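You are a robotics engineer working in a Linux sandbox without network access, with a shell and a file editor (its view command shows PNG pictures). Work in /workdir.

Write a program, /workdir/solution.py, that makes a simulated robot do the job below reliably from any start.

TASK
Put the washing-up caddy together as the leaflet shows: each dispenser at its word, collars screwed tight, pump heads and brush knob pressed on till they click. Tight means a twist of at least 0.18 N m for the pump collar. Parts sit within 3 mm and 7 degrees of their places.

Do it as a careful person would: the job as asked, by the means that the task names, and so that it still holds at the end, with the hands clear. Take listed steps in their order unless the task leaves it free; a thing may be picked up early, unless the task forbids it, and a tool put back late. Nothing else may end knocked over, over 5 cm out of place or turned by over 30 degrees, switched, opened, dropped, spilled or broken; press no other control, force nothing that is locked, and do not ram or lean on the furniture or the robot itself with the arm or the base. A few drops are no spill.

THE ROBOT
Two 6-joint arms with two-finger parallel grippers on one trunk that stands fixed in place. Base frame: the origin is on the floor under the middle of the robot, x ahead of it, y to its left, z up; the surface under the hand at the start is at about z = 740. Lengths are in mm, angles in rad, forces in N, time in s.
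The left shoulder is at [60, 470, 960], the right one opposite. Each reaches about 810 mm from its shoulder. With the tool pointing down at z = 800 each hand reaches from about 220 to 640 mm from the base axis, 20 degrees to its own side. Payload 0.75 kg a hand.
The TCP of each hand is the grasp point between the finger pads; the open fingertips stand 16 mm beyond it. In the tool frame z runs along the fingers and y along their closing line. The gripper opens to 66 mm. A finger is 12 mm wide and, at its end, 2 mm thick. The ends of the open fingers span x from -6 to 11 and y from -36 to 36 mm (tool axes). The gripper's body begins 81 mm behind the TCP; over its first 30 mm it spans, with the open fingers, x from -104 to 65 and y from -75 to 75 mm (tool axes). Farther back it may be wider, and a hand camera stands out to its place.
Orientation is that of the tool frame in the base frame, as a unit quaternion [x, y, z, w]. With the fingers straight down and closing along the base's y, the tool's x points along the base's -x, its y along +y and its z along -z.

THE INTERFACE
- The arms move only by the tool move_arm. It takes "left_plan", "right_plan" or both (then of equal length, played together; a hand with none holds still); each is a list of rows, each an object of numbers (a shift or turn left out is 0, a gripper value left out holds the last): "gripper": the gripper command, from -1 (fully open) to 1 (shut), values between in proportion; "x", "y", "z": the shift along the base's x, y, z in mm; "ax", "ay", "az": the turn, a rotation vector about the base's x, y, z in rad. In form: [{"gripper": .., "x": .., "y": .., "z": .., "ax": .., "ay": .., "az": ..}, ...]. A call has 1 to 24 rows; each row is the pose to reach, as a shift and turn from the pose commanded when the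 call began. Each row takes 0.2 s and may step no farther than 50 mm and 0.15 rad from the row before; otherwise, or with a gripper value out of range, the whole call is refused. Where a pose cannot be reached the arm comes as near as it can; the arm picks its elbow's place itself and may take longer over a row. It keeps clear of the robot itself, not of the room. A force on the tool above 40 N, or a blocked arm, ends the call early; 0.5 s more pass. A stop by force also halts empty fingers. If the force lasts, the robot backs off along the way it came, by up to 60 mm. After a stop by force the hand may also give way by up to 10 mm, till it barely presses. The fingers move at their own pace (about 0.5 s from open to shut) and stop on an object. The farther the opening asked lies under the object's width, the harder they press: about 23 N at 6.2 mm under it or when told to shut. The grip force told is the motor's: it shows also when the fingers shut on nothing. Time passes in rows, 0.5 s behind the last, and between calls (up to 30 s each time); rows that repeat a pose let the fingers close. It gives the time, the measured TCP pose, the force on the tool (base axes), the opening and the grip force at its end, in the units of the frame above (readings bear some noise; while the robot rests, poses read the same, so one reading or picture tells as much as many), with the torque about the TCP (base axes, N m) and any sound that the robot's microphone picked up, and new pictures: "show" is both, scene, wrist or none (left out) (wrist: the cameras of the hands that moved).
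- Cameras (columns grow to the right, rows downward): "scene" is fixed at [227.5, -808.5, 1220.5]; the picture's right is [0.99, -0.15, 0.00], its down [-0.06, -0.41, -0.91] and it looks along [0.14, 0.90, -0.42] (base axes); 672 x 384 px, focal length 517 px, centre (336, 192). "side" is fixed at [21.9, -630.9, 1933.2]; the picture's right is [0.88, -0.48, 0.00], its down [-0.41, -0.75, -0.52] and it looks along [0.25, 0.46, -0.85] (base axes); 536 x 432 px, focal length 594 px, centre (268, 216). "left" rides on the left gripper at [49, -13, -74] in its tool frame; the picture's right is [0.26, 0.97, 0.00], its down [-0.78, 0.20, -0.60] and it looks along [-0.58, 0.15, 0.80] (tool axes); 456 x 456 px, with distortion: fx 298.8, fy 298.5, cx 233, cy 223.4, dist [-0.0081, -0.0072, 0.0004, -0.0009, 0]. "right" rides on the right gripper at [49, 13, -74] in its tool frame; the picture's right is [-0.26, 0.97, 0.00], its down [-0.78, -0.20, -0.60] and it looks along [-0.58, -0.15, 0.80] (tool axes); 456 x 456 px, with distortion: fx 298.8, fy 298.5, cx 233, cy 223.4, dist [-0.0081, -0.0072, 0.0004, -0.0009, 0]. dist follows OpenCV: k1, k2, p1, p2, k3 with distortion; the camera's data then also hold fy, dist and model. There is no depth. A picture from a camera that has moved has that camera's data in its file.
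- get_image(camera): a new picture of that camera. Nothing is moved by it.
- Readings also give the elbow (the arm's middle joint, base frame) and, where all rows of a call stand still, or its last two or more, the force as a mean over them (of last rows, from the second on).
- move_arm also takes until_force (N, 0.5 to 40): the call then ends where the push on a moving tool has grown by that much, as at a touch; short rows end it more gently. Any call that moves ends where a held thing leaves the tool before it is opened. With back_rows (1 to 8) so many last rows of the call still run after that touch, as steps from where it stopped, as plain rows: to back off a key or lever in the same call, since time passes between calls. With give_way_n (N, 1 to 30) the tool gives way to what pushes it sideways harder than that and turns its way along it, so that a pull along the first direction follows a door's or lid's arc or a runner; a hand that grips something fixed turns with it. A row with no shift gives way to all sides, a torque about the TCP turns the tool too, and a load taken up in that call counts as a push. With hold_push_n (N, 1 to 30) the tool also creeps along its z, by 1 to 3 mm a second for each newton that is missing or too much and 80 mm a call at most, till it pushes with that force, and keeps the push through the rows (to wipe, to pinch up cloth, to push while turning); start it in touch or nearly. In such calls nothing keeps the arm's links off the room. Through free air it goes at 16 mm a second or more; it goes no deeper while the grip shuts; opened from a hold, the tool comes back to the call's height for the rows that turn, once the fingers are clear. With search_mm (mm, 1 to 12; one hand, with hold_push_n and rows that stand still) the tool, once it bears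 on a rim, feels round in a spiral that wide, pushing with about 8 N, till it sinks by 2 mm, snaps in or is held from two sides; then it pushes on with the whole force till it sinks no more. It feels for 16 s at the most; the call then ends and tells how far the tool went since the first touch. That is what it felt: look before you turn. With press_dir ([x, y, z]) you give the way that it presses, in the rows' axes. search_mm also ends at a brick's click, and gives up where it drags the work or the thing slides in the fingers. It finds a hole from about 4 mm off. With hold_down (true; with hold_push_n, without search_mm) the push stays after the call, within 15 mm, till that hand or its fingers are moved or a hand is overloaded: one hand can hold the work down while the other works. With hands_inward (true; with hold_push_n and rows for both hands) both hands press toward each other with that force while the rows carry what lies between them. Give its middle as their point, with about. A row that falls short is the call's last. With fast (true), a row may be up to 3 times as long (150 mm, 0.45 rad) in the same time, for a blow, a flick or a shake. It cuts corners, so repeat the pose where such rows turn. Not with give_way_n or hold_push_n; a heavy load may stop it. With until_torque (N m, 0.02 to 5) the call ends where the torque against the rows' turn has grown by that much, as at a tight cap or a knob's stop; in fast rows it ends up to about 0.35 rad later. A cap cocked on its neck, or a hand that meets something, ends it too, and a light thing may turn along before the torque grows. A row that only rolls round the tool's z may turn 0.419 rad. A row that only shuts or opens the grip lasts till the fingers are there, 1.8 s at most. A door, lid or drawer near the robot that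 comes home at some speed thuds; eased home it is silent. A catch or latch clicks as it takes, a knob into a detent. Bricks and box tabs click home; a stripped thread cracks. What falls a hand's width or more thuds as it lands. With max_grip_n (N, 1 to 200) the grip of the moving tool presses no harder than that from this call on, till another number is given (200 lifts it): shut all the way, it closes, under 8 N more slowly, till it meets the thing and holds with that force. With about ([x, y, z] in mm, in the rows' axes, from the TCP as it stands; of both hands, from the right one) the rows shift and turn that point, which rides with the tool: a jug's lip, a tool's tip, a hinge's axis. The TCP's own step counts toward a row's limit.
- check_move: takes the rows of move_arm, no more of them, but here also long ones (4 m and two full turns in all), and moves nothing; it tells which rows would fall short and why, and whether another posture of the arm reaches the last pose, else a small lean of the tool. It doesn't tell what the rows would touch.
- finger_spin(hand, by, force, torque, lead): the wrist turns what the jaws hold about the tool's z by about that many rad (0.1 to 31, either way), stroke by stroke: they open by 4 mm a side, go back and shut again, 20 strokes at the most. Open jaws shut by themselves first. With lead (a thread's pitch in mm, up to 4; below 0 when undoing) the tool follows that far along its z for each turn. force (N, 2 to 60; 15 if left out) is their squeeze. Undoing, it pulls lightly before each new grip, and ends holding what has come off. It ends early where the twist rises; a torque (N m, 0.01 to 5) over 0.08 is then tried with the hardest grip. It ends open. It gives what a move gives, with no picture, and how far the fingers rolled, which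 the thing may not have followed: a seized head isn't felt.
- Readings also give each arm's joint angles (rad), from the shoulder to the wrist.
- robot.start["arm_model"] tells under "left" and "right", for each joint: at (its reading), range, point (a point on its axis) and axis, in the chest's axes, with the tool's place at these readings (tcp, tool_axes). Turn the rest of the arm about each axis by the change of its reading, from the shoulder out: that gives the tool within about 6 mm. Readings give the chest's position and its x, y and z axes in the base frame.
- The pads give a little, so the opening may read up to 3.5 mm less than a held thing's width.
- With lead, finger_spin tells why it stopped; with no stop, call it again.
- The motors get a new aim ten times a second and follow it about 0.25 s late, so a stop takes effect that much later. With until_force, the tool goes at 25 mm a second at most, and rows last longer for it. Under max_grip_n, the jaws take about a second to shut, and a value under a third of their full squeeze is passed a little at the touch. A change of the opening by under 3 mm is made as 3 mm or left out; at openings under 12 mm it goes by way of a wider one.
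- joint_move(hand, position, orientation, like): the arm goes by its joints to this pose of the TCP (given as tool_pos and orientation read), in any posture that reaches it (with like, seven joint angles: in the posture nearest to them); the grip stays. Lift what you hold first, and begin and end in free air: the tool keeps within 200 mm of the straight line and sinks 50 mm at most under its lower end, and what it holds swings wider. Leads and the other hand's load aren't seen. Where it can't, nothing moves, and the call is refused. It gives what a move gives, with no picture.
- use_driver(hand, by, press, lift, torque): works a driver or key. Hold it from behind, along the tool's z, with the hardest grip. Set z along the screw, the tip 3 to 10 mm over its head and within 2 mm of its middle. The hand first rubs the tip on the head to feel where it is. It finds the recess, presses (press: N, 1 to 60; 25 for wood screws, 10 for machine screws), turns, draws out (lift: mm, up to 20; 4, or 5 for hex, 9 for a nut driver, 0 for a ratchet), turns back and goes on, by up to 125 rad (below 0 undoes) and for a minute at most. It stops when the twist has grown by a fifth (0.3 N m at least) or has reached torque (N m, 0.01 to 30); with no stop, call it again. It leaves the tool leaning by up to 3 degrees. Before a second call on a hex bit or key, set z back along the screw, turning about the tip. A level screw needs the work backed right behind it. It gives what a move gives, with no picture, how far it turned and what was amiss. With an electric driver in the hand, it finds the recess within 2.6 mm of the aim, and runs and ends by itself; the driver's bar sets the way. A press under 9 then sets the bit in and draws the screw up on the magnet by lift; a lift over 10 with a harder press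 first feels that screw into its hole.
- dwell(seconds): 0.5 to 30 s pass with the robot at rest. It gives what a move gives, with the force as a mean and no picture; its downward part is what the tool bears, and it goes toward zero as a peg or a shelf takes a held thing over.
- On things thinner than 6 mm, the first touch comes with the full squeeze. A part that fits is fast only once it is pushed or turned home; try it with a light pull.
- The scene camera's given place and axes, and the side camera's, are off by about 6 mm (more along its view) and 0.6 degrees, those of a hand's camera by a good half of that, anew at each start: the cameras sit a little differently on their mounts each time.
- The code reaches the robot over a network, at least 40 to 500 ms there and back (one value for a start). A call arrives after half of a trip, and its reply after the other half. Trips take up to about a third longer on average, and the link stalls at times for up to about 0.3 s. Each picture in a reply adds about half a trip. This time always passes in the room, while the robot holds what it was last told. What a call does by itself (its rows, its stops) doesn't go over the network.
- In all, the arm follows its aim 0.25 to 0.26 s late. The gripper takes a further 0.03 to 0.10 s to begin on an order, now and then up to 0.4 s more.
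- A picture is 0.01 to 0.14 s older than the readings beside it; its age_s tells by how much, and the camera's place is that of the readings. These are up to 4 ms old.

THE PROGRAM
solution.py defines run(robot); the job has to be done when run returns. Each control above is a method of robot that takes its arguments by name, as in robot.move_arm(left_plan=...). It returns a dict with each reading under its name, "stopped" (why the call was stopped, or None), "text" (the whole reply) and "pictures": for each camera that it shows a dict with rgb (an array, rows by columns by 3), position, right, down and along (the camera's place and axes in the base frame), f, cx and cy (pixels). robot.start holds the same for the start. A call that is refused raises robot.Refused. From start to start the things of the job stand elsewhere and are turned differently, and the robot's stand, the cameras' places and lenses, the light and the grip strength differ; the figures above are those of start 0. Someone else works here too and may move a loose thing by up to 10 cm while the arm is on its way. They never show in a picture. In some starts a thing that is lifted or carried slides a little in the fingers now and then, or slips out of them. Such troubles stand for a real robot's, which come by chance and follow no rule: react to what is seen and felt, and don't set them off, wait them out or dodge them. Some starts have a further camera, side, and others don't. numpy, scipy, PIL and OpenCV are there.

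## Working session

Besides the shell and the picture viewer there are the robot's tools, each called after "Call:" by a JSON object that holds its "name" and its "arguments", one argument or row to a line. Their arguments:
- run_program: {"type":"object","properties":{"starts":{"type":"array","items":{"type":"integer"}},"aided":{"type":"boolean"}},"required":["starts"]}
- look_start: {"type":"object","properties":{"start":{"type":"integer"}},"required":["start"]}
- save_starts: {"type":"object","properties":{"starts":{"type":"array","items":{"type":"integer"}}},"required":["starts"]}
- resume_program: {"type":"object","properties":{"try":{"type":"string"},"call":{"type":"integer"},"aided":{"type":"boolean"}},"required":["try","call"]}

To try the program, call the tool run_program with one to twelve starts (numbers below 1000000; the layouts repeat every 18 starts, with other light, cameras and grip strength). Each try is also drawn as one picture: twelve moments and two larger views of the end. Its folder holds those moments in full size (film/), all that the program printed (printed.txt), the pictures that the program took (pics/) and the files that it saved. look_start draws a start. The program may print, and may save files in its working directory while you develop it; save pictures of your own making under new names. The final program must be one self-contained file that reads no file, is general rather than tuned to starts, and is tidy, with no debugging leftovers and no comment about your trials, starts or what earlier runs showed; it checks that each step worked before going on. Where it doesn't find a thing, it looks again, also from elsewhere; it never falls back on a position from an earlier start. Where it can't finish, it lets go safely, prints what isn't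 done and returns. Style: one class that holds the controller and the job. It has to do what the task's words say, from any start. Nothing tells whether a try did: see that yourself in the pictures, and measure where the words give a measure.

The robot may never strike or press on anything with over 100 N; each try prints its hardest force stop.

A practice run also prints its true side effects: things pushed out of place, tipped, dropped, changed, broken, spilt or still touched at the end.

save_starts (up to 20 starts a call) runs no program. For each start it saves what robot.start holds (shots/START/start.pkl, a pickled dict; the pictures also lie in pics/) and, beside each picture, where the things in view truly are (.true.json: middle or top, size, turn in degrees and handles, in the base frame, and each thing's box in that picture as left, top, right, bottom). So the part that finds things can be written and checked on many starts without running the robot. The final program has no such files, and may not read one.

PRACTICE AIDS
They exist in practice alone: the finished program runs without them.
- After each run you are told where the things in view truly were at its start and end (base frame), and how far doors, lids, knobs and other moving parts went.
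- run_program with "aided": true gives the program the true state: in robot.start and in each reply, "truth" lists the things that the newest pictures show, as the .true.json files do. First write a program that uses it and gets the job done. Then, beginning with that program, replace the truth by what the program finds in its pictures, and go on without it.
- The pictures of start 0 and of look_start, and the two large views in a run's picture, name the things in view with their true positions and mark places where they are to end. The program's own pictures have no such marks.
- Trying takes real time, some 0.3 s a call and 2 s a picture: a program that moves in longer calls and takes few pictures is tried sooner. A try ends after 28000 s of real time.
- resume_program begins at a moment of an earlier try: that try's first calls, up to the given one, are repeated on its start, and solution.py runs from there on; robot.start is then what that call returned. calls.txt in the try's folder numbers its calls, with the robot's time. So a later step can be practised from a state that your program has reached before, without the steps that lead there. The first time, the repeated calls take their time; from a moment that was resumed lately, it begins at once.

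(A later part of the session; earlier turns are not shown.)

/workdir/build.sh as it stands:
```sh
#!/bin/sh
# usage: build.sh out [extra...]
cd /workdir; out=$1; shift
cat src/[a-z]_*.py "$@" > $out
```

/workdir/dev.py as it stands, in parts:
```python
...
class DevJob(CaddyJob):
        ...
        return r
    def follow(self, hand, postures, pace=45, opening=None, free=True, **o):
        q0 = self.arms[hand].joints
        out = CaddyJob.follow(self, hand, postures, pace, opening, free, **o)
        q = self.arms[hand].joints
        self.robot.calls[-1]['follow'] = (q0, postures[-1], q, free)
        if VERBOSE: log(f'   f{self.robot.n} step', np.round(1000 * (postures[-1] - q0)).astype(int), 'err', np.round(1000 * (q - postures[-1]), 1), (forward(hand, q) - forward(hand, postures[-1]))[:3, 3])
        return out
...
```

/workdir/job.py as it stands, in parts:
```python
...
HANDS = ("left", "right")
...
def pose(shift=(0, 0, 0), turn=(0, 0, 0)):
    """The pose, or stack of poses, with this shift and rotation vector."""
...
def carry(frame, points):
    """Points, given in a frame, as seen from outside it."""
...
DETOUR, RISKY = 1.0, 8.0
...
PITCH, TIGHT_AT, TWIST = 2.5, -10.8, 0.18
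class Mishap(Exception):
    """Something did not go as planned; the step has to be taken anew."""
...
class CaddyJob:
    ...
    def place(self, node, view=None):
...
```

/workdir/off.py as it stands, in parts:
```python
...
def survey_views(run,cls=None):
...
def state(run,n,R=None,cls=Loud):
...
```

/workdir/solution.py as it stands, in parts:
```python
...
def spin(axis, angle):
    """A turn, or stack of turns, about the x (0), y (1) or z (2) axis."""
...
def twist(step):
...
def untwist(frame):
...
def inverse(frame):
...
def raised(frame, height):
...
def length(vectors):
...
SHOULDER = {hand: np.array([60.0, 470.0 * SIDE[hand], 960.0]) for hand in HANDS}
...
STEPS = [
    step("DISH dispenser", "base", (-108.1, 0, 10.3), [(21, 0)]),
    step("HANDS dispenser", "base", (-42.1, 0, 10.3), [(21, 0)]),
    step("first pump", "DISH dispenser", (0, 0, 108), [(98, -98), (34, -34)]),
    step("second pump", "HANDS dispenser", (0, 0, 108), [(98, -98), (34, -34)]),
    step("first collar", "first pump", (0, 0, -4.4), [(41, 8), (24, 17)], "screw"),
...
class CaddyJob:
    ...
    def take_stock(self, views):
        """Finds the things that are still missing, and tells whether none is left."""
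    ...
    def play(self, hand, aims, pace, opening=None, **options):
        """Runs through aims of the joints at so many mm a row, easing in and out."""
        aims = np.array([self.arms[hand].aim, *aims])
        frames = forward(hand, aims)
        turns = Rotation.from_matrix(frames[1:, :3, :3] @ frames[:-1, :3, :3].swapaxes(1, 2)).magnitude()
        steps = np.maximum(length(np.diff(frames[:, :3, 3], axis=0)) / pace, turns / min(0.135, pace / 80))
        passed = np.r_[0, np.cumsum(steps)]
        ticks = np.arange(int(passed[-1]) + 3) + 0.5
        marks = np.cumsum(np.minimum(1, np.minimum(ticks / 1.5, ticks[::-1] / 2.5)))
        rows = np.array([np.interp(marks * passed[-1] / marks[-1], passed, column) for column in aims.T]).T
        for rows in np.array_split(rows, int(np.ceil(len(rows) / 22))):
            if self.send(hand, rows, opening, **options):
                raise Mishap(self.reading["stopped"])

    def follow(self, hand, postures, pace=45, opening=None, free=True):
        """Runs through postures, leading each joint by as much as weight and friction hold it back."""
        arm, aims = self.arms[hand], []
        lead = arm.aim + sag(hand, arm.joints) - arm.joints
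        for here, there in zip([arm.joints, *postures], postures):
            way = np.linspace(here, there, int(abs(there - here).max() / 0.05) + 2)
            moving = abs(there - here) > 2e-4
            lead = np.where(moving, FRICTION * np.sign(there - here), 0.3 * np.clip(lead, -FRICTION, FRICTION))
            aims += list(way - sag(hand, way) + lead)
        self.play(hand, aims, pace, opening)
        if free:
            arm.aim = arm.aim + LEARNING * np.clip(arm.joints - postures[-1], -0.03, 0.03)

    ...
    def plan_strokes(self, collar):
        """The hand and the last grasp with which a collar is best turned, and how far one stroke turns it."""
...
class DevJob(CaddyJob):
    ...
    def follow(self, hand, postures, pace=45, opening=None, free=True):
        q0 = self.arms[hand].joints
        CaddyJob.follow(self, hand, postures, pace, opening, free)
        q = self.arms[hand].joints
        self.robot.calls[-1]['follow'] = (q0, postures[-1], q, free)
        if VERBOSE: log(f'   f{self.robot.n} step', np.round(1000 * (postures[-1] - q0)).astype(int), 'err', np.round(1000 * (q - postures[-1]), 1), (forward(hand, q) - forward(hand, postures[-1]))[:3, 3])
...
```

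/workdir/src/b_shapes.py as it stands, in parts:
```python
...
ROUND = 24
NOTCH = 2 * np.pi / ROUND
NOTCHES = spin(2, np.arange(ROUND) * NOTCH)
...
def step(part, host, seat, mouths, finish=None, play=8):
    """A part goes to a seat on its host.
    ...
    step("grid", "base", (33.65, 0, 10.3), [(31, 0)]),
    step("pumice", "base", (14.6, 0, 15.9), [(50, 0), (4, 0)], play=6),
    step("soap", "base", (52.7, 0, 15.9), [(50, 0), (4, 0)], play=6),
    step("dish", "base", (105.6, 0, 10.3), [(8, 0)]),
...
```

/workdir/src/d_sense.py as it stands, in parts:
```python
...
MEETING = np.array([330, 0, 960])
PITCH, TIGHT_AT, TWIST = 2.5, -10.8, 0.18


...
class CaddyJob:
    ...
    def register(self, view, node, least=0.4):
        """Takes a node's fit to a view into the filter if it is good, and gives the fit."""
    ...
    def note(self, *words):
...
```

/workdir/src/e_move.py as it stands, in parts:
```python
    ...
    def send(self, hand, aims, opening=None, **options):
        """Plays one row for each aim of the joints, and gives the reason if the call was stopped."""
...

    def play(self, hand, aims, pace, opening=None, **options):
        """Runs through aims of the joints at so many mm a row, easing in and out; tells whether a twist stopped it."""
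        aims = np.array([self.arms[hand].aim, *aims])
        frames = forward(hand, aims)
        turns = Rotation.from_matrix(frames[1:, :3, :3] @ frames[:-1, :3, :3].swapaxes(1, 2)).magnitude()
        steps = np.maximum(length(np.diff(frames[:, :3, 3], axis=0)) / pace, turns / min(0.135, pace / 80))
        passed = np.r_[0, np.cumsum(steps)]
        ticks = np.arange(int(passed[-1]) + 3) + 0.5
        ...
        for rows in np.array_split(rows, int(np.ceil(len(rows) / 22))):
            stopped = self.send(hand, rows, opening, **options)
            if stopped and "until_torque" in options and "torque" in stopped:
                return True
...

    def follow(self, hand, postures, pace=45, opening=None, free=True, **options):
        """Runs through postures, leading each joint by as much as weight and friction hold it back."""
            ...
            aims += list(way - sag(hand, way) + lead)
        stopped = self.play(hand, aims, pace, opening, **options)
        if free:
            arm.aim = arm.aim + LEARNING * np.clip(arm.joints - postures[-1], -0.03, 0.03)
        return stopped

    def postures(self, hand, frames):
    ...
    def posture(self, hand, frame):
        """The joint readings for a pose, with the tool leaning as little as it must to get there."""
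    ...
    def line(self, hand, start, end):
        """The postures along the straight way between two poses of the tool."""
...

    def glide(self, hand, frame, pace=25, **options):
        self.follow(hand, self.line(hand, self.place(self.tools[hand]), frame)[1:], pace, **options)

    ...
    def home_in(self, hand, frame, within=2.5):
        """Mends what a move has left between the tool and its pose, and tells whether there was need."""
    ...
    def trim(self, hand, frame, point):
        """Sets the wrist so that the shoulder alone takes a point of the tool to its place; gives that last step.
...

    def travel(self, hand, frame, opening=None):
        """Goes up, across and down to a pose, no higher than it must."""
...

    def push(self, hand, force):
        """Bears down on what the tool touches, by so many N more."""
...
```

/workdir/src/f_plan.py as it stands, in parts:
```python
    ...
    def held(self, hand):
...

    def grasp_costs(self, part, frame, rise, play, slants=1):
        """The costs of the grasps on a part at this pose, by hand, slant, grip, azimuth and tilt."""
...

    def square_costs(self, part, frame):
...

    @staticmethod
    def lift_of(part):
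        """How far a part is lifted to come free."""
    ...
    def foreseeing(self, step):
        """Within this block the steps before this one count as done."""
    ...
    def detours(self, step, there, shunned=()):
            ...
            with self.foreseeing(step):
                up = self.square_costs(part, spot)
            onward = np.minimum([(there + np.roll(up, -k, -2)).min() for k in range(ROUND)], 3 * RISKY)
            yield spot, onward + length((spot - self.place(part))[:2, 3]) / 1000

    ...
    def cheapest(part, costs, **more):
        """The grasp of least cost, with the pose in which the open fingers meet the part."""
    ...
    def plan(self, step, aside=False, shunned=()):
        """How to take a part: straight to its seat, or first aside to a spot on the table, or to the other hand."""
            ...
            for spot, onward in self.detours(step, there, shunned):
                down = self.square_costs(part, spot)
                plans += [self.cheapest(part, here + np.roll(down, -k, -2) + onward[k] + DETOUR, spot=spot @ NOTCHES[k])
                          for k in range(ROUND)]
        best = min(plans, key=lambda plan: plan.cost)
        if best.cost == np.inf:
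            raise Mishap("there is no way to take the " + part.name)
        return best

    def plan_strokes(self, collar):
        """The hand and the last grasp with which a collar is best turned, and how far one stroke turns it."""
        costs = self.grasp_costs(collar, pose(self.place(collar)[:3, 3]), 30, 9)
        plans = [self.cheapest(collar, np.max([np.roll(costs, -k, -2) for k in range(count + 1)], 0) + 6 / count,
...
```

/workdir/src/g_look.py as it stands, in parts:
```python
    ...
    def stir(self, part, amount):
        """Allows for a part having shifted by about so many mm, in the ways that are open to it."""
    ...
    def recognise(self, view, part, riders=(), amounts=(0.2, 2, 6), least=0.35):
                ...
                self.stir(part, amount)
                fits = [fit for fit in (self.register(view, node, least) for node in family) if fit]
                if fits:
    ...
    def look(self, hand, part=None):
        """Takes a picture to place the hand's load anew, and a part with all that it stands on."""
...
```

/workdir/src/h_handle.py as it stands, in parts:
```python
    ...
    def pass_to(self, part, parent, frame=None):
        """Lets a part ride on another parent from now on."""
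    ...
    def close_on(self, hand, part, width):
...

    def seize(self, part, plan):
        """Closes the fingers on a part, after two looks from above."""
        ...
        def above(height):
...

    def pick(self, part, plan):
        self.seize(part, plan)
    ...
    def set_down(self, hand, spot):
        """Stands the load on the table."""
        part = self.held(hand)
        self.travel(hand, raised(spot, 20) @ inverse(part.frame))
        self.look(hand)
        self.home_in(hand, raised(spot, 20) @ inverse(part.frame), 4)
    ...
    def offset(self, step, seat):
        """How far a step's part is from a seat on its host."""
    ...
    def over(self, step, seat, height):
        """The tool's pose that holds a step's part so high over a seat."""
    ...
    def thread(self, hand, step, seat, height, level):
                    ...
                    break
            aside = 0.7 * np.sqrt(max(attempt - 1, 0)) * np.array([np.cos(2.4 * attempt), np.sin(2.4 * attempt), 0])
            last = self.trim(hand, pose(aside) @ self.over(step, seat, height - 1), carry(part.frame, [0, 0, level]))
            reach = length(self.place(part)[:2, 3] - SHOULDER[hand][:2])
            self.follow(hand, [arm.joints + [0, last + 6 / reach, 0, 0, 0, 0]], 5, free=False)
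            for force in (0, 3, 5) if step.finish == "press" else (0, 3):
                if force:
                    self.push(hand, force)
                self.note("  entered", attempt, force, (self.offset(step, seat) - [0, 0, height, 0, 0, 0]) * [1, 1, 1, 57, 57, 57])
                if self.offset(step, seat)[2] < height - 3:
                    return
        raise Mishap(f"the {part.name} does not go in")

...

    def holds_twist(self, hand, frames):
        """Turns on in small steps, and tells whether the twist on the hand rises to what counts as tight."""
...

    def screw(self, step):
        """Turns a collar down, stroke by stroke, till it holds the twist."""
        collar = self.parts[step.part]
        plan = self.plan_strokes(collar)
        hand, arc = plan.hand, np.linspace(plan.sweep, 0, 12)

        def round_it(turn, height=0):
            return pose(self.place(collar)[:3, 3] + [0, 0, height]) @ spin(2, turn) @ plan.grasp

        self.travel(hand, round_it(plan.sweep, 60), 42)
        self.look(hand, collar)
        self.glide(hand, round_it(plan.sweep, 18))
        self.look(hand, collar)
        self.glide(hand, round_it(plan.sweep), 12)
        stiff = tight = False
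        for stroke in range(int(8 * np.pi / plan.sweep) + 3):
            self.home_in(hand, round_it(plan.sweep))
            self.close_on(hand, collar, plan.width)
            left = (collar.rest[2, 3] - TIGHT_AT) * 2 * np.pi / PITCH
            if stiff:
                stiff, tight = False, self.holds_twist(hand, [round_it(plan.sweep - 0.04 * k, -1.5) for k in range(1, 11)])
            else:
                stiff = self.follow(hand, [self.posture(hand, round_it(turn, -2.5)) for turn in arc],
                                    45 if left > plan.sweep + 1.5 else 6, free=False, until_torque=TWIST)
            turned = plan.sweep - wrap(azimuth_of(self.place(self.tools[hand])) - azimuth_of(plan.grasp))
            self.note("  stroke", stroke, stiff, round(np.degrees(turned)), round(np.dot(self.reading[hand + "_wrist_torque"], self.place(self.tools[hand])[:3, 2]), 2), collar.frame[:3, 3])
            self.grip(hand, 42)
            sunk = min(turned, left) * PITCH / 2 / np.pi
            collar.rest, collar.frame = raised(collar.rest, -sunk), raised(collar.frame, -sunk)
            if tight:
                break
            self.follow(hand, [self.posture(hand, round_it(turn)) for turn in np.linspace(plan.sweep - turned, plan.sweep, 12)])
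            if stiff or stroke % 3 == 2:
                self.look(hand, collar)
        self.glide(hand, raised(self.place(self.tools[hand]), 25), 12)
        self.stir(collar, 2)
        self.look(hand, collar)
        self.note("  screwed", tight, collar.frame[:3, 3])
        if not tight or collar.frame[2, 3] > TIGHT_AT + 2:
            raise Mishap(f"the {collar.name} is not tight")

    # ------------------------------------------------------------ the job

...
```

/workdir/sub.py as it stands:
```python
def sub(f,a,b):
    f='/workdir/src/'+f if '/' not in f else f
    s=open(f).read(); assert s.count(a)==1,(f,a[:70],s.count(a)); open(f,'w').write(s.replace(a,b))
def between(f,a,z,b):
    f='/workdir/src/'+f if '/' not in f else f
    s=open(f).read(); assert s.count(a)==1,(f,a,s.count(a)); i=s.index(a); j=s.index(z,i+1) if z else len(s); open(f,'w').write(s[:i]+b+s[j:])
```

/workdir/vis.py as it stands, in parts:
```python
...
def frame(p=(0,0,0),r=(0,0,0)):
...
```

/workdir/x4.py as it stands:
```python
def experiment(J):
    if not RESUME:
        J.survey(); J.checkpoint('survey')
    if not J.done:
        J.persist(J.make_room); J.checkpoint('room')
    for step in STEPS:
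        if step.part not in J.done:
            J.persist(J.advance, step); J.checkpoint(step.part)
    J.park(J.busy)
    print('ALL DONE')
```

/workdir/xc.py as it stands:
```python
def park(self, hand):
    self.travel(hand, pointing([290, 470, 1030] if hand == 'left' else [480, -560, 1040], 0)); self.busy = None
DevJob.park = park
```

```bash
cd /workdir && export OMP_NUM_THREADS=1 OPENBLAS_NUM_THREADS=1 && python t23.py 025_start0 248 312 | grep cadd | cut -c1-220; sed -n '/== first collar/,/stroke 3/p' runs/025_start0/log.txt | grep -v "see base" | cut -c1-140
```

```text
248 l 1 az -102 tilt 11 w 41.9 0.1 T -0.02 lag 5 z 887.6 [0.3, -1.3, -4.9] cadd [502.0, 9.0, 760.0] -86.0 0 dish [494.0, 117.0, 804.0] -177.0 0 hand [499.0, 51.0, 804.0] 4.0 0
251 l 1 az -103 tilt 20 w 45.9 0.0 T -0.03 lag -5 z 816.6 [1.3, -1.6, 3.8] cadd [502.0, 9.0, 760.0] -86.0 0 dish [494.0, 117.0, 804.0] -177.0 0 hand [499.0, 51.0, 804.0] 4.0 0
253 l 1 az -104 tilt 20 w 45.9 0.0 T -0.03 lag -7 z 776.9 [-0.6, 0.3, 2.8] cadd [502.0, 9.0, 760.0] -86.0 0 dish [494.0, 117.0, 804.0] -177.0 0 hand [499.0, 51.0, 804.0] 4.0 0
257 l 1 az -104 tilt 20 w 30.9 22.9 T 0.03 lag 6 z 785.4 [4.2, -5.0, -5.8] cadd [502.0, 9.0, 760.0] -86.0 0 dish [494.0, 117.0, 804.0] -177.0 0 hand [499.0, 51.0, 804.0] 4.0 0
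260 l 1 az -41 tilt 18 w 30.9 23.1 T -0.01 lag 9 z 947.2 [-11.3, 10.1, -3.5] cadd [502.0, 9.0, 760.0] -86.0 0 dish [494.0, 117.0, 804.0] -177.0 0 hand [499.0, 51.0, 804.0] 4.0 0
262 l 1 az -40 tilt 18 w 30.9 23.0 T -0.02 lag 8 z 917.0 [1.5, -2.3, 2.9] cadd [502.0, 9.0, 760.0] -86.0 0 dish [494.0, 117.0, 804.0] -177.0 0 hand [499.0, 51.0, 804.0] 4.0 0
268 l 1 az -41 tilt 17 w 30.9 23.3 T 0.01 lag -0 z 898.3 [2.7, -0.8, 2.4] cadd [502.0, 9.0, 760.0] -86.0 0 dish [494.0, 117.0, 804.0] -177.0 0 hand [499.0, 51.0, 804.0] 4.0 0
273 l 1 az -40 tilt 18 w 30.9 23.1 T -0.02 lag 5 z 869.8 [1.5, -1.6, 6.8] cadd [502.0, 9.0, 760.0] -86.0 0 dish [494.0, 117.0, 804.0] -177.0 0 hand [499.0, 51.0, 804.0] 4.0 0
276 l 1 az -40 tilt 18 w 39.8 0.0 T -0.04 lag -6 z 891.5 [-0.1, 1.1, -5.0] cadd [502.0, 9.0, 760.0] -86.0 0 dish [494.0, 117.0, 804.0] -177.0 0 hand [499.0, 51.0, 804.0] 4.0 0
279 l 1 az 2 tilt 24 w 42.9 0.0 T 0.00 lag -3 z 933.1 [-9.3, 10.4, -3.2] cadd [502.0, 9.0, 760.0] -86.0 0 dish [494.0, 117.0, 804.0] -177.0 0 hand [499.0, 51.0, 804.0] 4.0 0
281 l 1 az 2 tilt 23 w 42.9 0.0 T 0.03 lag 2 z 889.1 [2.2, -1.3, 3.0] cadd [502.0, 9.0, 760.0] -86.0 0 dish [494.0, 117.0, 804.0] -177.0 0 hand [499.0, 51.0, 804.0] 4.0 0
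295 l 1 az 2 tilt 23 w 41.9 0.1 T -0.02 lag 7 z 868.3 [-9.3, 10.8, -0.7] cadd [502.0, 9.0, 760.0] -86.0 0 dish [495.0, 117.0, 804.0] -177.0 0 hand [499.0, 51.0, 804.0] 5.0 0
308 l 1 az 2 tilt 24 w 41.9 0.1 T -0.03 lag 3 z 865.4 [-9.3, 10.0, 0.9] cadd [502.0, 9.0, 760.0] -86.0 0 dish [495.0, 117.0, 804.0] -176.0 0 hand [499.0, 51.0, 804.0] 4.0 0
== first collar call 248 t=506.1 cpu=39
plan second collar left 1.5 tilt 20 slant [ 0. -0.  0.] spot None taker None
 snap 251 left
  see second collar [0.8] 118 [-0.19 -0.44 -0.1   0.1  -0.   -0.01]
 snap 253 left
  see second collar [0.79] 139 [-0.3  -0.43  0.04  0.04  0.03 -0.01]
  grasp miss [-1.1  -0.19 -0.34 -0.11 -0.03  0.13]
  width 30.9 32 23.9
 snap 257 left
  see second collar [0.83] 150 [-0.08 -0.34  0.47 -0.1   0.21  0.01]
  easiest 0.625465157208879
 snap 260 left
  see second collar [0.85] 151 [ 0.01  0.03  0.1  -0.42  0.06 -0.06]
  see HANDS dispenser [0.8] 49 [-0.13 -0.1  -0.24  0.05 -0.35 -0.44]
  see second pump [0.7] 104 [-0.5   0.43  0.03  0.32 -0.06  0.01]
 snap 262 left
  see second collar [0.85] 151 [ 0.02  0.05  0.05 -0.12 -0.02 -0.05]
  see HANDS dispenser [0.87] 66 [-0.02 -0.14 -0.05 -0.07 -0.02 -0.12]
  see second pump [0.65] 78 [-0.22  0.08 -0.18 -0.02  0.2   0.  ]
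  off [ 1.52  0.86  0.38 -0.1   0.21 -0.  ]
  entered 0 [-1.58  0.87 -7.1   0.46  0.71  0.49]
 snap 268 left
  see second collar [0.84] 151 [ 0.01  0.04  0.04 -0.07 -0.02 -0.11]
  see HANDS dispenser [0.91] 73 [-0.07 -0.08  0.04 -0.1  -0.01 -0.16]
  see second pump [0.63] 73 [-0.18  0.07 -0.08  0.05 -0.03  0.01]
  off [ 0.2   1.67 -1.41  0.25 -0.24 -0.44]
  entered 0 [-0.04 -0.38 -5.22  0.07 -0.57 -0.63]
  seated [ 0.19 -0.   -0.83 -0.14  0.29  0.12]
 snap 273 left
  see second collar [0.79] 130 [-0.03 -0.02  0.03 -0.08  0.03 -0.04]
  see HANDS dispenser [0.89] 66 [-0.05 -0.03 -0.17 -0.04 -0.15  0.17]
  see second pump [0.82] 76 [-0.19 -0.42 -0.13  0.28 -0.34 -0.  ]
  seen [-0.17 -0.66 -0.65  0.18  0.12 -0.1 ]
 snap 276 left
  see HANDS dispenser [0.86] 53 [ 0.   -0.06  0.05 -0.04  0.19 -0.01]
  see second pump [0.73] 69 [-0.12 -0.11  0.15  0.1   0.07 -0.01]
  see second collar [0.78] 122 [ 0.17 -0.08 -0.2   0.02 -0.09 -0.01]
  in place? [ 0.64  0.4  -0.85 -0.2  -0.08 -0.11]
 snap 279 left
  see HANDS dispenser [0.85] 34 [ 0.07  0.07 -0.3   0.03 -0.    0.18]
  see second pump [0.76] 57 [ 0.01 -0.06  0.23 -0.    0.22  0.02]
  see second collar [0.82] 101 [ 0.29  0.09 -0.48 -0.11  0.11 -0.04]
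 snap 281 left
  see HANDS dispenser [0.77] 56 [-0.08 -0.2  -0.21  0.15 -0.09  0.09]
  see second pump [0.82] 69 [-0.01 -0.01  0.17 -0.11  0.23 -0.  ]
  see second collar [0.79] 120 [ 0.06  0.56 -0.34  0.07 -0.07 -0.  ]
  width 30.7 32 22.7
  stroke 0 -0.05 [ 7.6 -6.9  1.2] [ 0.28  0.17 -5.28]
  width 30.9 32 23.5
  stroke 1 -0.1 [-8.   6.  -1.9] [ 0.28  0.17 -5.91]
  width 30.9 32 22.6
  stroke 2 -0.14 [-3.1  1.5  2.1] [ 0.28  0.17 -6.53]
 snap 295 left
  see HANDS dispenser [0.76] 73 [ 0.26 -0.05 -0.29  0.08  0.23  0.76]
  see second pump [0.84] 77 [ 0.03 -0.06  0.11  0.09  0.04 -0.01]
  see second collar [0.83] 126 [ 0.14  0.33 -0.29 -0.17 -0.14  0.02]
  width 30.9 32 23.1
  stroke 3 -0.1 [-7.   4.7 -1.4] [ 0.32  0.26 -7.26]
```

```bash
cd /workdir && export OMP_NUM_THREADS=1 OPENBLAS_NUM_THREADS=1 && cp -r src src_old_c && python - <<'E'
from sub import *
between('src/f_plan.py','    def grasp_costs(self','    @staticmethod\n    def lift_of','''    def grasp_costs(self, part, frames, rise, play, slants=1):
        """The costs of the grasps on a part at these poses: by pose, hand, slant, grip, azimuth and tilt."""
        kind = part.kind
        costs = np.array([[kind.handicaps[:slants]] * len(HANDS)] * len(frames))
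        for slant, grip in np.ndindex(costs.shape[2:4]):
            able = np.isfinite(kind.handicaps[slant, grip])
            tools = (frames[:, None] @ kind.grasps[slant, grip, able]).reshape(-1, 4, 4)
            _, first, again = np.unique(tools.round(3), return_index=True, return_inverse=True, axis=0)
            for side, hand in enumerate(HANDS):
                distinct = self.costs(hand, part, tools[first], min(kind.widths[grip] + play, 66), rise)
                costs[:, side, slant, grip, able] += distinct[again].reshape(len(frames), -1)
        return costs

    def spot_costs(self, part, spot):
        """The costs of the grasps on a part that stands at a spot, for each turn of it."""
        return self.grasp_costs(part, spot @ NOTCHES, self.lift_of(part), part.kind.play)

    def pick_costs(self, part):
        return self.grasp_costs(part, self.place(part)[None], self.lift_of(part), part.kind.play, None)[0]

    def seats(self, step):
        """A step's seat in all the turns that look alike."""
        return step.seat @ NOTCHES[::ROUND // self.parts[step.part].kind.turns]

    def seat_costs(self, step):
        """The costs of the grasps for putting a part on its seat, whichever way round is best."""
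        with self.foreseeing(step):
            goals = self.place(self.parts[step.host]) @ self.seats(step)
            return self.grasp_costs(self.parts[step.part], goals, step.mouths[0][0] + 25, step.play).min(0)

''')
sub('src/f_plan.py','''                up = self.square_costs(part, spot)
            onward = np.minimum([(there + np.roll(up, -k, -2)).min() for k in range(ROUND)], 3 * RISKY)
''','''                onward = np.minimum([(there + up).min() for up in self.spot_costs(part, spot)], 3 * RISKY)
''')
sub('src/f_plan.py','''                down = self.square_costs(part, spot)
                plans += [self.cheapest(part, here + np.roll(down, -k, -2) + onward[k] + DETOUR, spot=spot @ NOTCHES[k])
                          for k in range(ROUND)]
''','''                plans += [self.cheapest(part, here + down + rest + DETOUR, spot=spot @ turn)
                          for down, rest, turn in zip(self.spot_costs(part, spot), onward, NOTCHES)]
''')
between('src/f_plan.py','        costs = self.grasp_costs(collar, pose(','        best = min(plans, key=lambda plan: plan.cost)\n        if best.cost == np.inf:\n            raise Mishap("there is no way to turn','''        lowest = pose(carry(self.place(collar.parent), [0, 0, TIGHT_AT - 4]))
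        costs = np.maximum.accumulate(self.grasp_costs(collar, lowest @ NOTCHES[:11], 40, 10))
        plans = [self.cheapest(collar, costs[count] + 6 / count, sweep=count * NOTCH) for count in range(2, 11)]
''')
sub('src/h_handle.py','''        part = self.held(hand)
        seats = step.seat @ NOTCHES[::ROUND // part.kind.turns]
''','''        part, seats = self.held(hand), self.seats(step)
''')
sub('src/b_shapes.py','[(50, 0), (4, 0)], play=6),\n    step("soap", "base", (52.7, 0, 15.9), [(50, 0), (4, 0)]','[(50, 0), (6, 0)], play=6),\n    step("soap", "base", (52.7, 0, 15.9), [(50, 0), (6, 0)]')
E
cat t6.py; grep -n square_costs src/*.py
```

```text
from off import *
from multiprocessing import Pool
def d(P):
    t=np.degrees(np.arctan2(-P.grasp[2,0],-P.grasp[2,2])); sk=np.degrees(wrap(azimuth_of(P.meet)-azimuth_of(P.grasp)))
    return f'{P.hand[0]}{t:.0f}'+(f's{sk:.0f}' if abs(sk)>1 else '')+('R' if abs(P.meet[2,1])>.1 else '')
def one(s):
    J=ideal(s); t0=time.time(); out=f'{s:2d} tidy:'
    for n in J.parts:
        if not J.parts[n].found: J.stand_at(J.parts[n],pose([700,-600,740]),1); out+=' ('+n+'?)'
    for n in ('first pump','second pump'): J.parts[n].parent=J.add_node(np.eye(4)) if n=='first pump' else J.parts['first pump'].parent
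    for _ in range(5):
        st,sh=J.in_the_way()
        if not st: break
        p=J.parts[st.part]
        try:
            P=J.plan(st,True,sh); p.frame=P.spot; out+=f' {p.name}:{d(P)}({P.cost:.1f})'
        except Mishap: out+=' '+p.name+' FAIL'; break
    out+=f' {time.time()-t0:.0f}s\n   '
    for st in STEPS:
        p=J.parts[st.part]; n=p.name
        try:
            P=J.plan(st); out+=f' {n.split()[-1][:3]}:{d(P)}'
            if P.taker: out+='='+d(P.taker)
            if P.spot is not None:
                p.frame=P.spot; Q=J.plan(st); out+=f'>{d(Q)}'+('!' if Q.spot is not None else '')
            out+=f'({P.cost:.1f})'
        except Mishap: out+=' '+n+' FAIL'
        J.lodge(p,J.parts[st.host],st.seat); J.done.add(n)
        if st.finish=='screw':
            try: P=J.plan_strokes(p); out+=f'[{d(P)}/{np.degrees(P.sweep):.0f}]'
            except Mishap: out+='[FAIL]'
    return out+f' {time.time()-t0:.0f}s'
for o in Pool(2).imap(one,eval(sys.argv[1]) if sys.argv[1:] else range(18)): print(o,flush=True)
```

```bash
cd /workdir && export OMP_NUM_THREADS=1 OPENBLAS_NUM_THREADS=1 && python - <<'E'
from sub import *
sub('src/d_sense.py','PITCH, TIGHT_AT, TWIST = 2.5, -10.8, 0.18\n','''PITCH, SNUG_AT, TIGHT_AT = 2.5, -9.9, -10.8
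FIRM = np.array([0.19, 0.3, 0.4])
''')
sub('src/e_move.py','''    def travel(self''','''    def scrub(self, hand, frame, point):
        """Rubs a point of the tool round its place in a widening spiral, by the wrist alone."""
        miss, slopes = self.miss(hand, frame, point)
        spiral = np.r_[np.linspace(1.5, 4, 21), 2, 0] * np.exp(0.9j * np.arange(23))
        wrist = np.linalg.lstsq(slopes[:3, 3:5], np.c_[miss[:2] + spiral.view(float).reshape(-1, 2), [0] * 23].T)[0]
        self.send(hand, self.arms[hand].aim + np.pad(np.clip(wrist.T, -0.04, 0.04), ((0, 0), (3, 1))))

    def travel(self''')
sub('src/e_move.py',''', easing in and out; tells whether a twist stopped it."""''',''', easing in and out."""''')
between('src/e_move.py','''            stopped = self.send(hand, rows, opening, **options)''','''    def follow(''','''            stopped = self.send(hand, rows, opening)
            if stopped:
                raise Mishap(stopped)

''')
sub('src/e_move.py','def play(self, hand, aims, pace, opening=None, **options)','def play(self, hand, aims, pace, opening=None)')
sub('src/e_move.py','opening=None, free=True, **options):','opening=None, free=True):')
sub('src/e_move.py','stopped = self.play(hand, aims, pace, opening, **options)','self.play(hand, aims, pace, opening)')
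sub('src/e_move.py','''-0.03, 0.03)
        return stopped
''','''-0.03, 0.03)
''')
sub('src/e_move.py','''pace=25, **options):
        self.follow(hand, self.line(hand, self.place(self.tools[hand]), frame)[1:], pace, **options)''','''pace=25, free=True):
        self.follow(hand, self.line(hand, self.place(self.tools[hand]), frame)[1:], pace, free=free)''')
between('src/h_handle.py','    def seize(self','    def pick(self','''    def straddle(self, part, hand, opening, goal):
        """Brings the open fingers round a part, after two looks from above. The goal follows the part."""
        depth = carry(self.place(part), part.kind.skin)[:, 2].max() - goal()[2, 3] + 16
        self.stir(part, 1.5)
        self.travel(hand, raised(goal(), depth + 45), min(opening, 66))
        self.look(hand, part)
        self.glide(hand, raised(goal(), depth + 5))
        self.look(hand, part)
        self.home_in(hand, raised(goal(), depth + 5))
        self.glide(hand, goal(), 12, free=False)
        self.note("  grasp miss", untwist(inverse(goal()) @ self.place(self.tools[hand])) * [1, 1, 1, 57, 57, 57])

    def seize(self, part, plan):
        hand, tool = plan.hand, self.tools[plan.hand]
        self.straddle(part, hand, plan.width + part.kind.play, lambda: self.place(part) @ plan.meet)
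        self.close_on(hand, part, plan.width)
        miss = untwist(inverse(self.place(part) @ plan.meet) @ self.place(tool)) * [1, 0, 1, 0, 1, 0]
        self.pass_to(part, tool, inverse(plan.grasp @ twist(miss)))
        self.stir(part, 1)
        part.width = plan.width

''')
between('src/h_handle.py','            aside = 0.7 *','        raise Mishap(f"the {part.name} does not go in")','''            aside = 0.7 * np.sqrt(max(attempt - 1, 0)) * np.array([np.cos(2.4 * attempt), np.sin(2.4 * attempt), 0])
            goal, point = pose(aside) @ self.over(step, seat, height - 1), carry(part.frame, [0, 0, level])
            last, reach = self.trim(hand, goal, point), length(self.place(part)[:2, 3] - SHOULDER[hand][:2])
            moves = [lambda: self.follow(hand, [arm.joints + [0, last + 6 / reach, 0, 0, 0, 0]], 5, free=False),
                     lambda: self.push(hand, 2), lambda: self.scrub(hand, goal, point)]
            for move in moves + [lambda: self.push(hand, 6)] * (step.finish == "press"):
                move()
                self.note("  entered", attempt, (self.offset(step, seat) - [0, 0, height, 0, 0, 0]) * [1, 1, 1, 57, 57, 57])
                if self.offset(step, seat)[2] < height - 3:
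                    return
''')
between('src/h_handle.py','    def holds_twist(','    # ------------------------------------------------------------ the job','''    def screw(self, step):
        """Turns a collar down, in long strokes and at last in small steps, till it keeps up a firm twist."""
        collar = self.parts[step.part]
        plan = self.plan_strokes(collar)
        hand, turn, firm = plan.hand, plan.sweep, 0

        def round_it(angle, height=0):
            return pose(self.place(collar)[:3, 3] + [0, 0, height]) @ spin(2, angle) @ plan.grasp

        def swing(start, end, height):
            arc = np.linspace(start, end, int(abs(end - start) / 0.2) + 2)[1:]
            self.follow(hand, [self.posture(hand, round_it(angle, height)) for angle in arc], free=not height)

        self.straddle(collar, hand, plan.width + 10, lambda: round_it(plan.sweep))
        for stroke in range(int(8 * np.pi / plan.sweep)):
            self.home_in(hand, round_it(plan.sweep))
            self.close_on(hand, collar, plan.width)
            turn, firm = plan.sweep, 0
            while turn > 0.01 and firm < 3:
                by = min(max((collar.rest[2, 3] - SNUG_AT) * 2 * np.pi / PITCH, 0.1), turn)
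                sunk = min(by * PITCH / 2 / np.pi, collar.rest[2, 3] - TIGHT_AT)
                collar.rest, collar.frame = raised(collar.rest, -sunk), raised(collar.frame, -sunk)
                swing(turn, turn - by, -2.5)
                felt = -np.dot(self.reading[hand + "_wrist_torque"], self.place(self.tools[hand])[:3, 2])
                turn, firm = turn - by, firm + sum(felt > FIRM) if felt > FIRM[0] else 0
                self.note("  stroke", stroke, round(np.degrees(plan.sweep * (stroke + 1) - turn)), round(felt, 2), self.arms[hand].opening, collar.frame[:3, 3])
            self.grip(hand, plan.width + 10)
            if firm >= 3:
                break
            swing(turn, plan.sweep, 0)
            if stroke % 2:
                self.look(hand, collar)
        self.glide(hand, raised(self.place(self.tools[hand]), 25), 12)
        self.stir(collar, 2)
        self.look(hand, collar)
        self.note("  screwed", firm, collar.frame[:3, 3], "bottle", untwist(inverse(collar.parent.parent.rest) @ collar.parent.parent.frame) * [1, 1, 1, 57, 57, 57])
        if firm < 3 or collar.frame[2, 3] > TIGHT_AT + 1.5:
            raise Mishap(f"the {collar.name} is not tight")

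''')
sub('src/g_look.py','self.register(view, node, least) for node in family','self.register(view, node, least if node is part else 0.5) for node in family')
sub('dev.py','''free=True, **o):''','''free=True):''')
sub('dev.py','''opening, free, **o)''','''opening, free)''')
E
./build.sh solution.py dev.py xc.py x4.py; python -c "import solution"; time python t6.py
```

```text
 0 tidy: 2s
    dis:l5(0.2) dis:l15(0.5) pum:r55=l30(3.4) pum:r40(2.0) col:l5(0.9)[l0/150] col:l20(1.3)[l20/90] hea:l10(1.0) hea:r0>l20(2.8) gri:l50(4.4) pum:l0>r-30(4.3) soa:r-10(2.4) dis:r5(1.7) bru:r-10(1.2) kno:r20(1.5) 17s
 1 tidy: 3s
    dis:l0(0.0) dis:l0(0.1) pum:r55=l30(3.5) pum:r55(3.3) col:l0(0.8)[l0/150] col:l-5(1.0)[l0/150] hea:l5(0.9) hea:l5(0.6) gri:l-5(1.5) pum:l-30(3.9) soa:r-30(3.7) dis:r10(1.8) bru:r10(1.3) kno:l-20(2.0) 6s
 2 tidy: 1s
    dis:l10(0.2) dis:l5(0.1) pum:r55=l30(3.4) pum:r55=l30(3.4) col:l10(1.0)[l10/120] col:l5(0.8)[l0/150] hea:l10(1.1) hea:r10>l5(3.0) gri:l-5(1.2) pum:l-30(3.4) soa:l10(2.2) dis:l5(1.5) bru:r-5>l0(2.0) kno:l10(0.3) 7s
 3 tidy: 1s
    dis:l20(0.5) dis:l30(1.1) pum:r35(1.4) pum:r20(0.8) col:l20(1.4)[l25/90] col:r15(1.2)[r25/120] hea:l35(2.8) hea:r15(1.1) gri:l0>r10(2.4) pum:r-30s-30R(6.9) soa:r5(1.8) dis:r0(1.3) bru:r0(0.8) kno:r10(0.3) 6s
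 4 tidy: 2s
    dis:l15(0.4) dis:l25(0.9) pum:r50(3.2) pum:r40(1.8) col:l20(1.3)[l25/105] col:l25(1.9)[r40/60] hea:r0>l20(3.0) hea:r35(2.2) gri:l-5>r10(4.2) pum:l0>r-30(4.2) soa:r20s15(3.9) dis:r0(1.4) bru:r0(0.9) kno:r5(0.2) 16s
 5 tidy: 1s
    dis:r35(1.5) dis:l35(1.3) pum:r5(0.1) pum:r10(0.2) col:r0(0.7)[r0/150] col:r10(1.0)[r0/150] hea:r5(0.7) hea:r0(0.6) gri:l40(2.0) pum:l-30(3.5) soa:r10(3.6) dis:r-10>l10(3.2) bru:r20(1.9) kno:r20(0.9) 6s
 6 tidy: 2s
    dis:l10(0.3) dis:l25(0.8) pum:r35(1.4) pum:r25(0.7) col:l15(1.1)[l20/120] col:r15(1.2)[r20/90] hea:r30(1.9) hea:r-20(1.4) gri:l60>r10(7.0) pum:l0>r-30(4.4) soa:l40>r5(5.9) dis:r20(3.7) bru:r0(0.8) kno:r5(0.4) 20s
 7 tidy: 1s
    dis:l5(0.1) dis:l15(0.3) pum:r50(2.7) pum:r35(1.5) col:l5(0.8)[l0/150] col:l15(1.2)[l20/120] hea:l20(1.4) hea:l15(1.0) gri:l0>r10(2.8) pum:l-30(3.1) soa:r5(1.9) dis:r0(1.2) bru:r0(0.7) kno:r25(1.3) 7s
 8 tidy: soap:l35s-30(6.5) 9s
    dis:l5(0.1) dis:l15(0.3) pum:r55=l30(3.5) pum:r40(1.9) col:l5(0.8)[l0/150] col:l15(1.1)[l20/120] hea:r5>l5(2.6) hea:r10>l15(3.4) gri:l50(4.0) pum:l0>l-30(4.3) soa:r-10(2.2) dis:r0(1.6) bru:r5(0.9) kno:r30(1.2) 22s
 9 tidy: HANDS dispenser:l25(2.3) knob:l40R(7.7) 10s
    dis:l10(0.2) dis:l20(0.4) pum:r55=l30(3.4) pum:r45(2.2) col:l10(1.1)[l10/135] col:l20(1.4)[l20/90] hea:l20(1.8) hea:l20(1.2) gri:l-5>l50(4.8) pum:l-30s15(4.3) soa:r25(2.9) dis:r0(1.4) bru:r5(0.9) kno:r10(0.2) 16s
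10 tidy: knob:r40R(6.8) 7s
    dis:l40(1.9) dis:l30(1.1) pum:r15(0.4) pum:r25(0.8) col:l45(3.2)[r0/150] col:l30(2.1)[r20/90] hea:r5(0.8) hea:l0>r20(3.1) gri:l-30(2.0) pum:l-30(3.0) soa:r30s30>l10(6.6) dis:r0>l10(2.9) bru:r-5>l10(2.3) kno:l10(0.2) 25s
11 tidy: HANDS dispenser:l40(3.4) grid:l35(26.6) 5s
    dis:l20(0.5) dis:r15(0.4) pum:r35(1.4) pum:r25(0.7) col:l20(1.4)[l25/90] col:r20(1.3)[r25/120] hea:r30(2.0) hea:r15(1.1) gri:l20>r10(3.2) pum:l5>r-30(4.5) soa:r45s-30(7.4) dis:r0(1.3) bru:r0(0.7) kno:r20(0.8) 18s
12 tidy: knob:r55(7.5) 5s
    dis:l15>r10(1.9) dis:l30(1.2) pum:r15(0.4) pum:r25(0.8) col:r25(1.6)[r0/150] col:r20(1.3)[r20/90] hea:r5(0.8) hea:r15(1.4) gri:l35(2.1) pum:l-30(2.9) soa:r0>l10(3.4) dis:r-5>l5(2.9) bru:r-5>l5(2.0) kno:l5(0.2) 17s
13 tidy: knob:l40(4.3) 6s
    dis:l5(0.2) dis:l20(0.5) pum:r50(3.0) pum:r40(1.8) col:l5(0.9)[l0/150] col:l20(1.4)[l20/90] hea:l10(1.8) hea:r0>l20(3.0) gri:l-5>r50(4.6) pum:l35(3.9) soa:r-10(2.3) dis:r5(1.6) bru:r5(1.1) kno:r10(0.2) 13s
14 tidy: soap:l-30s-30R(9.7) knob:r45R(8.3) 8s
    dis:l10(0.1) dis:l15(0.4) pum:r55=l30(3.4) pum:r55=l30(3.4) col:l5(1.0)[l0/150] col:l15(1.3)[l20/105] hea:l10(0.9) hea:r15>l15(3.5) gri:l-5>l50(4.7) pum:l-30s15(4.0) soa:l-30(3.2) dis:r20(2.4) bru:r20(1.6) kno:r20(0.7) 13s
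15 tidy: (pump block?) 1s
    dis:l20(0.5) dis:l15(0.3) pum:r55=l30(3.1) pum:r40(1.8) col:l5(0.8)[l0/150] col:l15(1.1)[l20/120] hea:l30(1.8) hea:r15>l15(3.6) gri:l50(3.6) pum:l-30s15(4.0) soa:r-10(2.1) dis:r0(1.4) bru:r5(0.8) kno:r30(1.2) 5s
16 tidy: 1s
    dis:l30(0.9) dis:l25(1.0) pum:r50(2.7) pum:r35(1.4) col:l20(1.4)[l25/90] col:r30(2.1)[r40/90] hea:r0>l20(3.1) hea:r0>l30(3.6) gri:l-5>r10(3.4) pum:l0>r-30(4.5) soa:r30s15(4.1) dis:r0(1.3) bru:r0(0.8) kno:r25(1.4) 9s
17 tidy: (pump block?) 1s
    dis:l5(0.0) dis:l5(0.1) pum:r55=l30(3.1) pum:r55=l30(3.1) col:l0(0.7)[l0/150] col:l-5(0.9)[l0/150] hea:l5(0.7) hea:l5(0.6) gri:l-5(2.4) pum:l20s-15>l-30(6.3) soa:r0>l5(3.2) dis:r15(2.0) bru:r15(1.2) kno:l30(1.4) 11sTraceback (most recent call last):
  File "<stdin>", line 103, in <module>
  File "/workdir/sub.py", line 3, in sub
    s=open(f).read(); assert s.count(a)==1,(f,a[:70],s.count(a)); open(f,'w').write(s.replace(a,b))
      ~~~~^^^
FileNotFoundError: [Errno 2] No such file or directory: '/workdir/src/dev.py'

real	2m2.942s
user	3m52.823s
sys	0m0.790s
```

```bash
cd /workdir && export OMP_NUM_THREADS=1 OPENBLAS_NUM_THREADS=1 && sed -i 's/free=True, \*\*o):/free=True):/; s/opening, free, \*\*o)/opening, free)/' dev.py && ./build.sh solution.py dev.py xc.py x4.py && python - <<'E'
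from off import *
J,v=state('026_start7',404,None,CaddyJob)
J.send=lambda h,a: print(np.round(1000*(a-J.arms[h].aim)).astype(int)[:,3:5].T)
J.scrub('right',J.over(STEPS[8],STEPS[8].seat@spin(2,np.pi),30),carry(J.parts['grid'].frame,[0,0,0]))
J,V,T=survey_views('025_start5',Loud); t=time.time(); print(J.take_stock(V),time.time()-t)
E
```

```text
[[ -9  -4   1   2  -2  -9 -14 -12  -4   4   5  -1 -12 -17 -14  -3   7   9   0 -14 -21 -10  -5]
 [  1  -2   1   7  12  12   6  -2  -5  -1   8  15  14   6  -4  -8  -2  10  19  17   6  -1   5]]
leaflet 0.61
pump block 0.53
DISH dispenser 0.45
HANDS dispenser 0.56
soap 0.54
brush 0.53
knob 0.52
grid 0.4
dish 0.49
pumice 0.53
first head 0.49
second head 0.49
first collar 0.37
second collar 0.36
True 26.301825761795044
```

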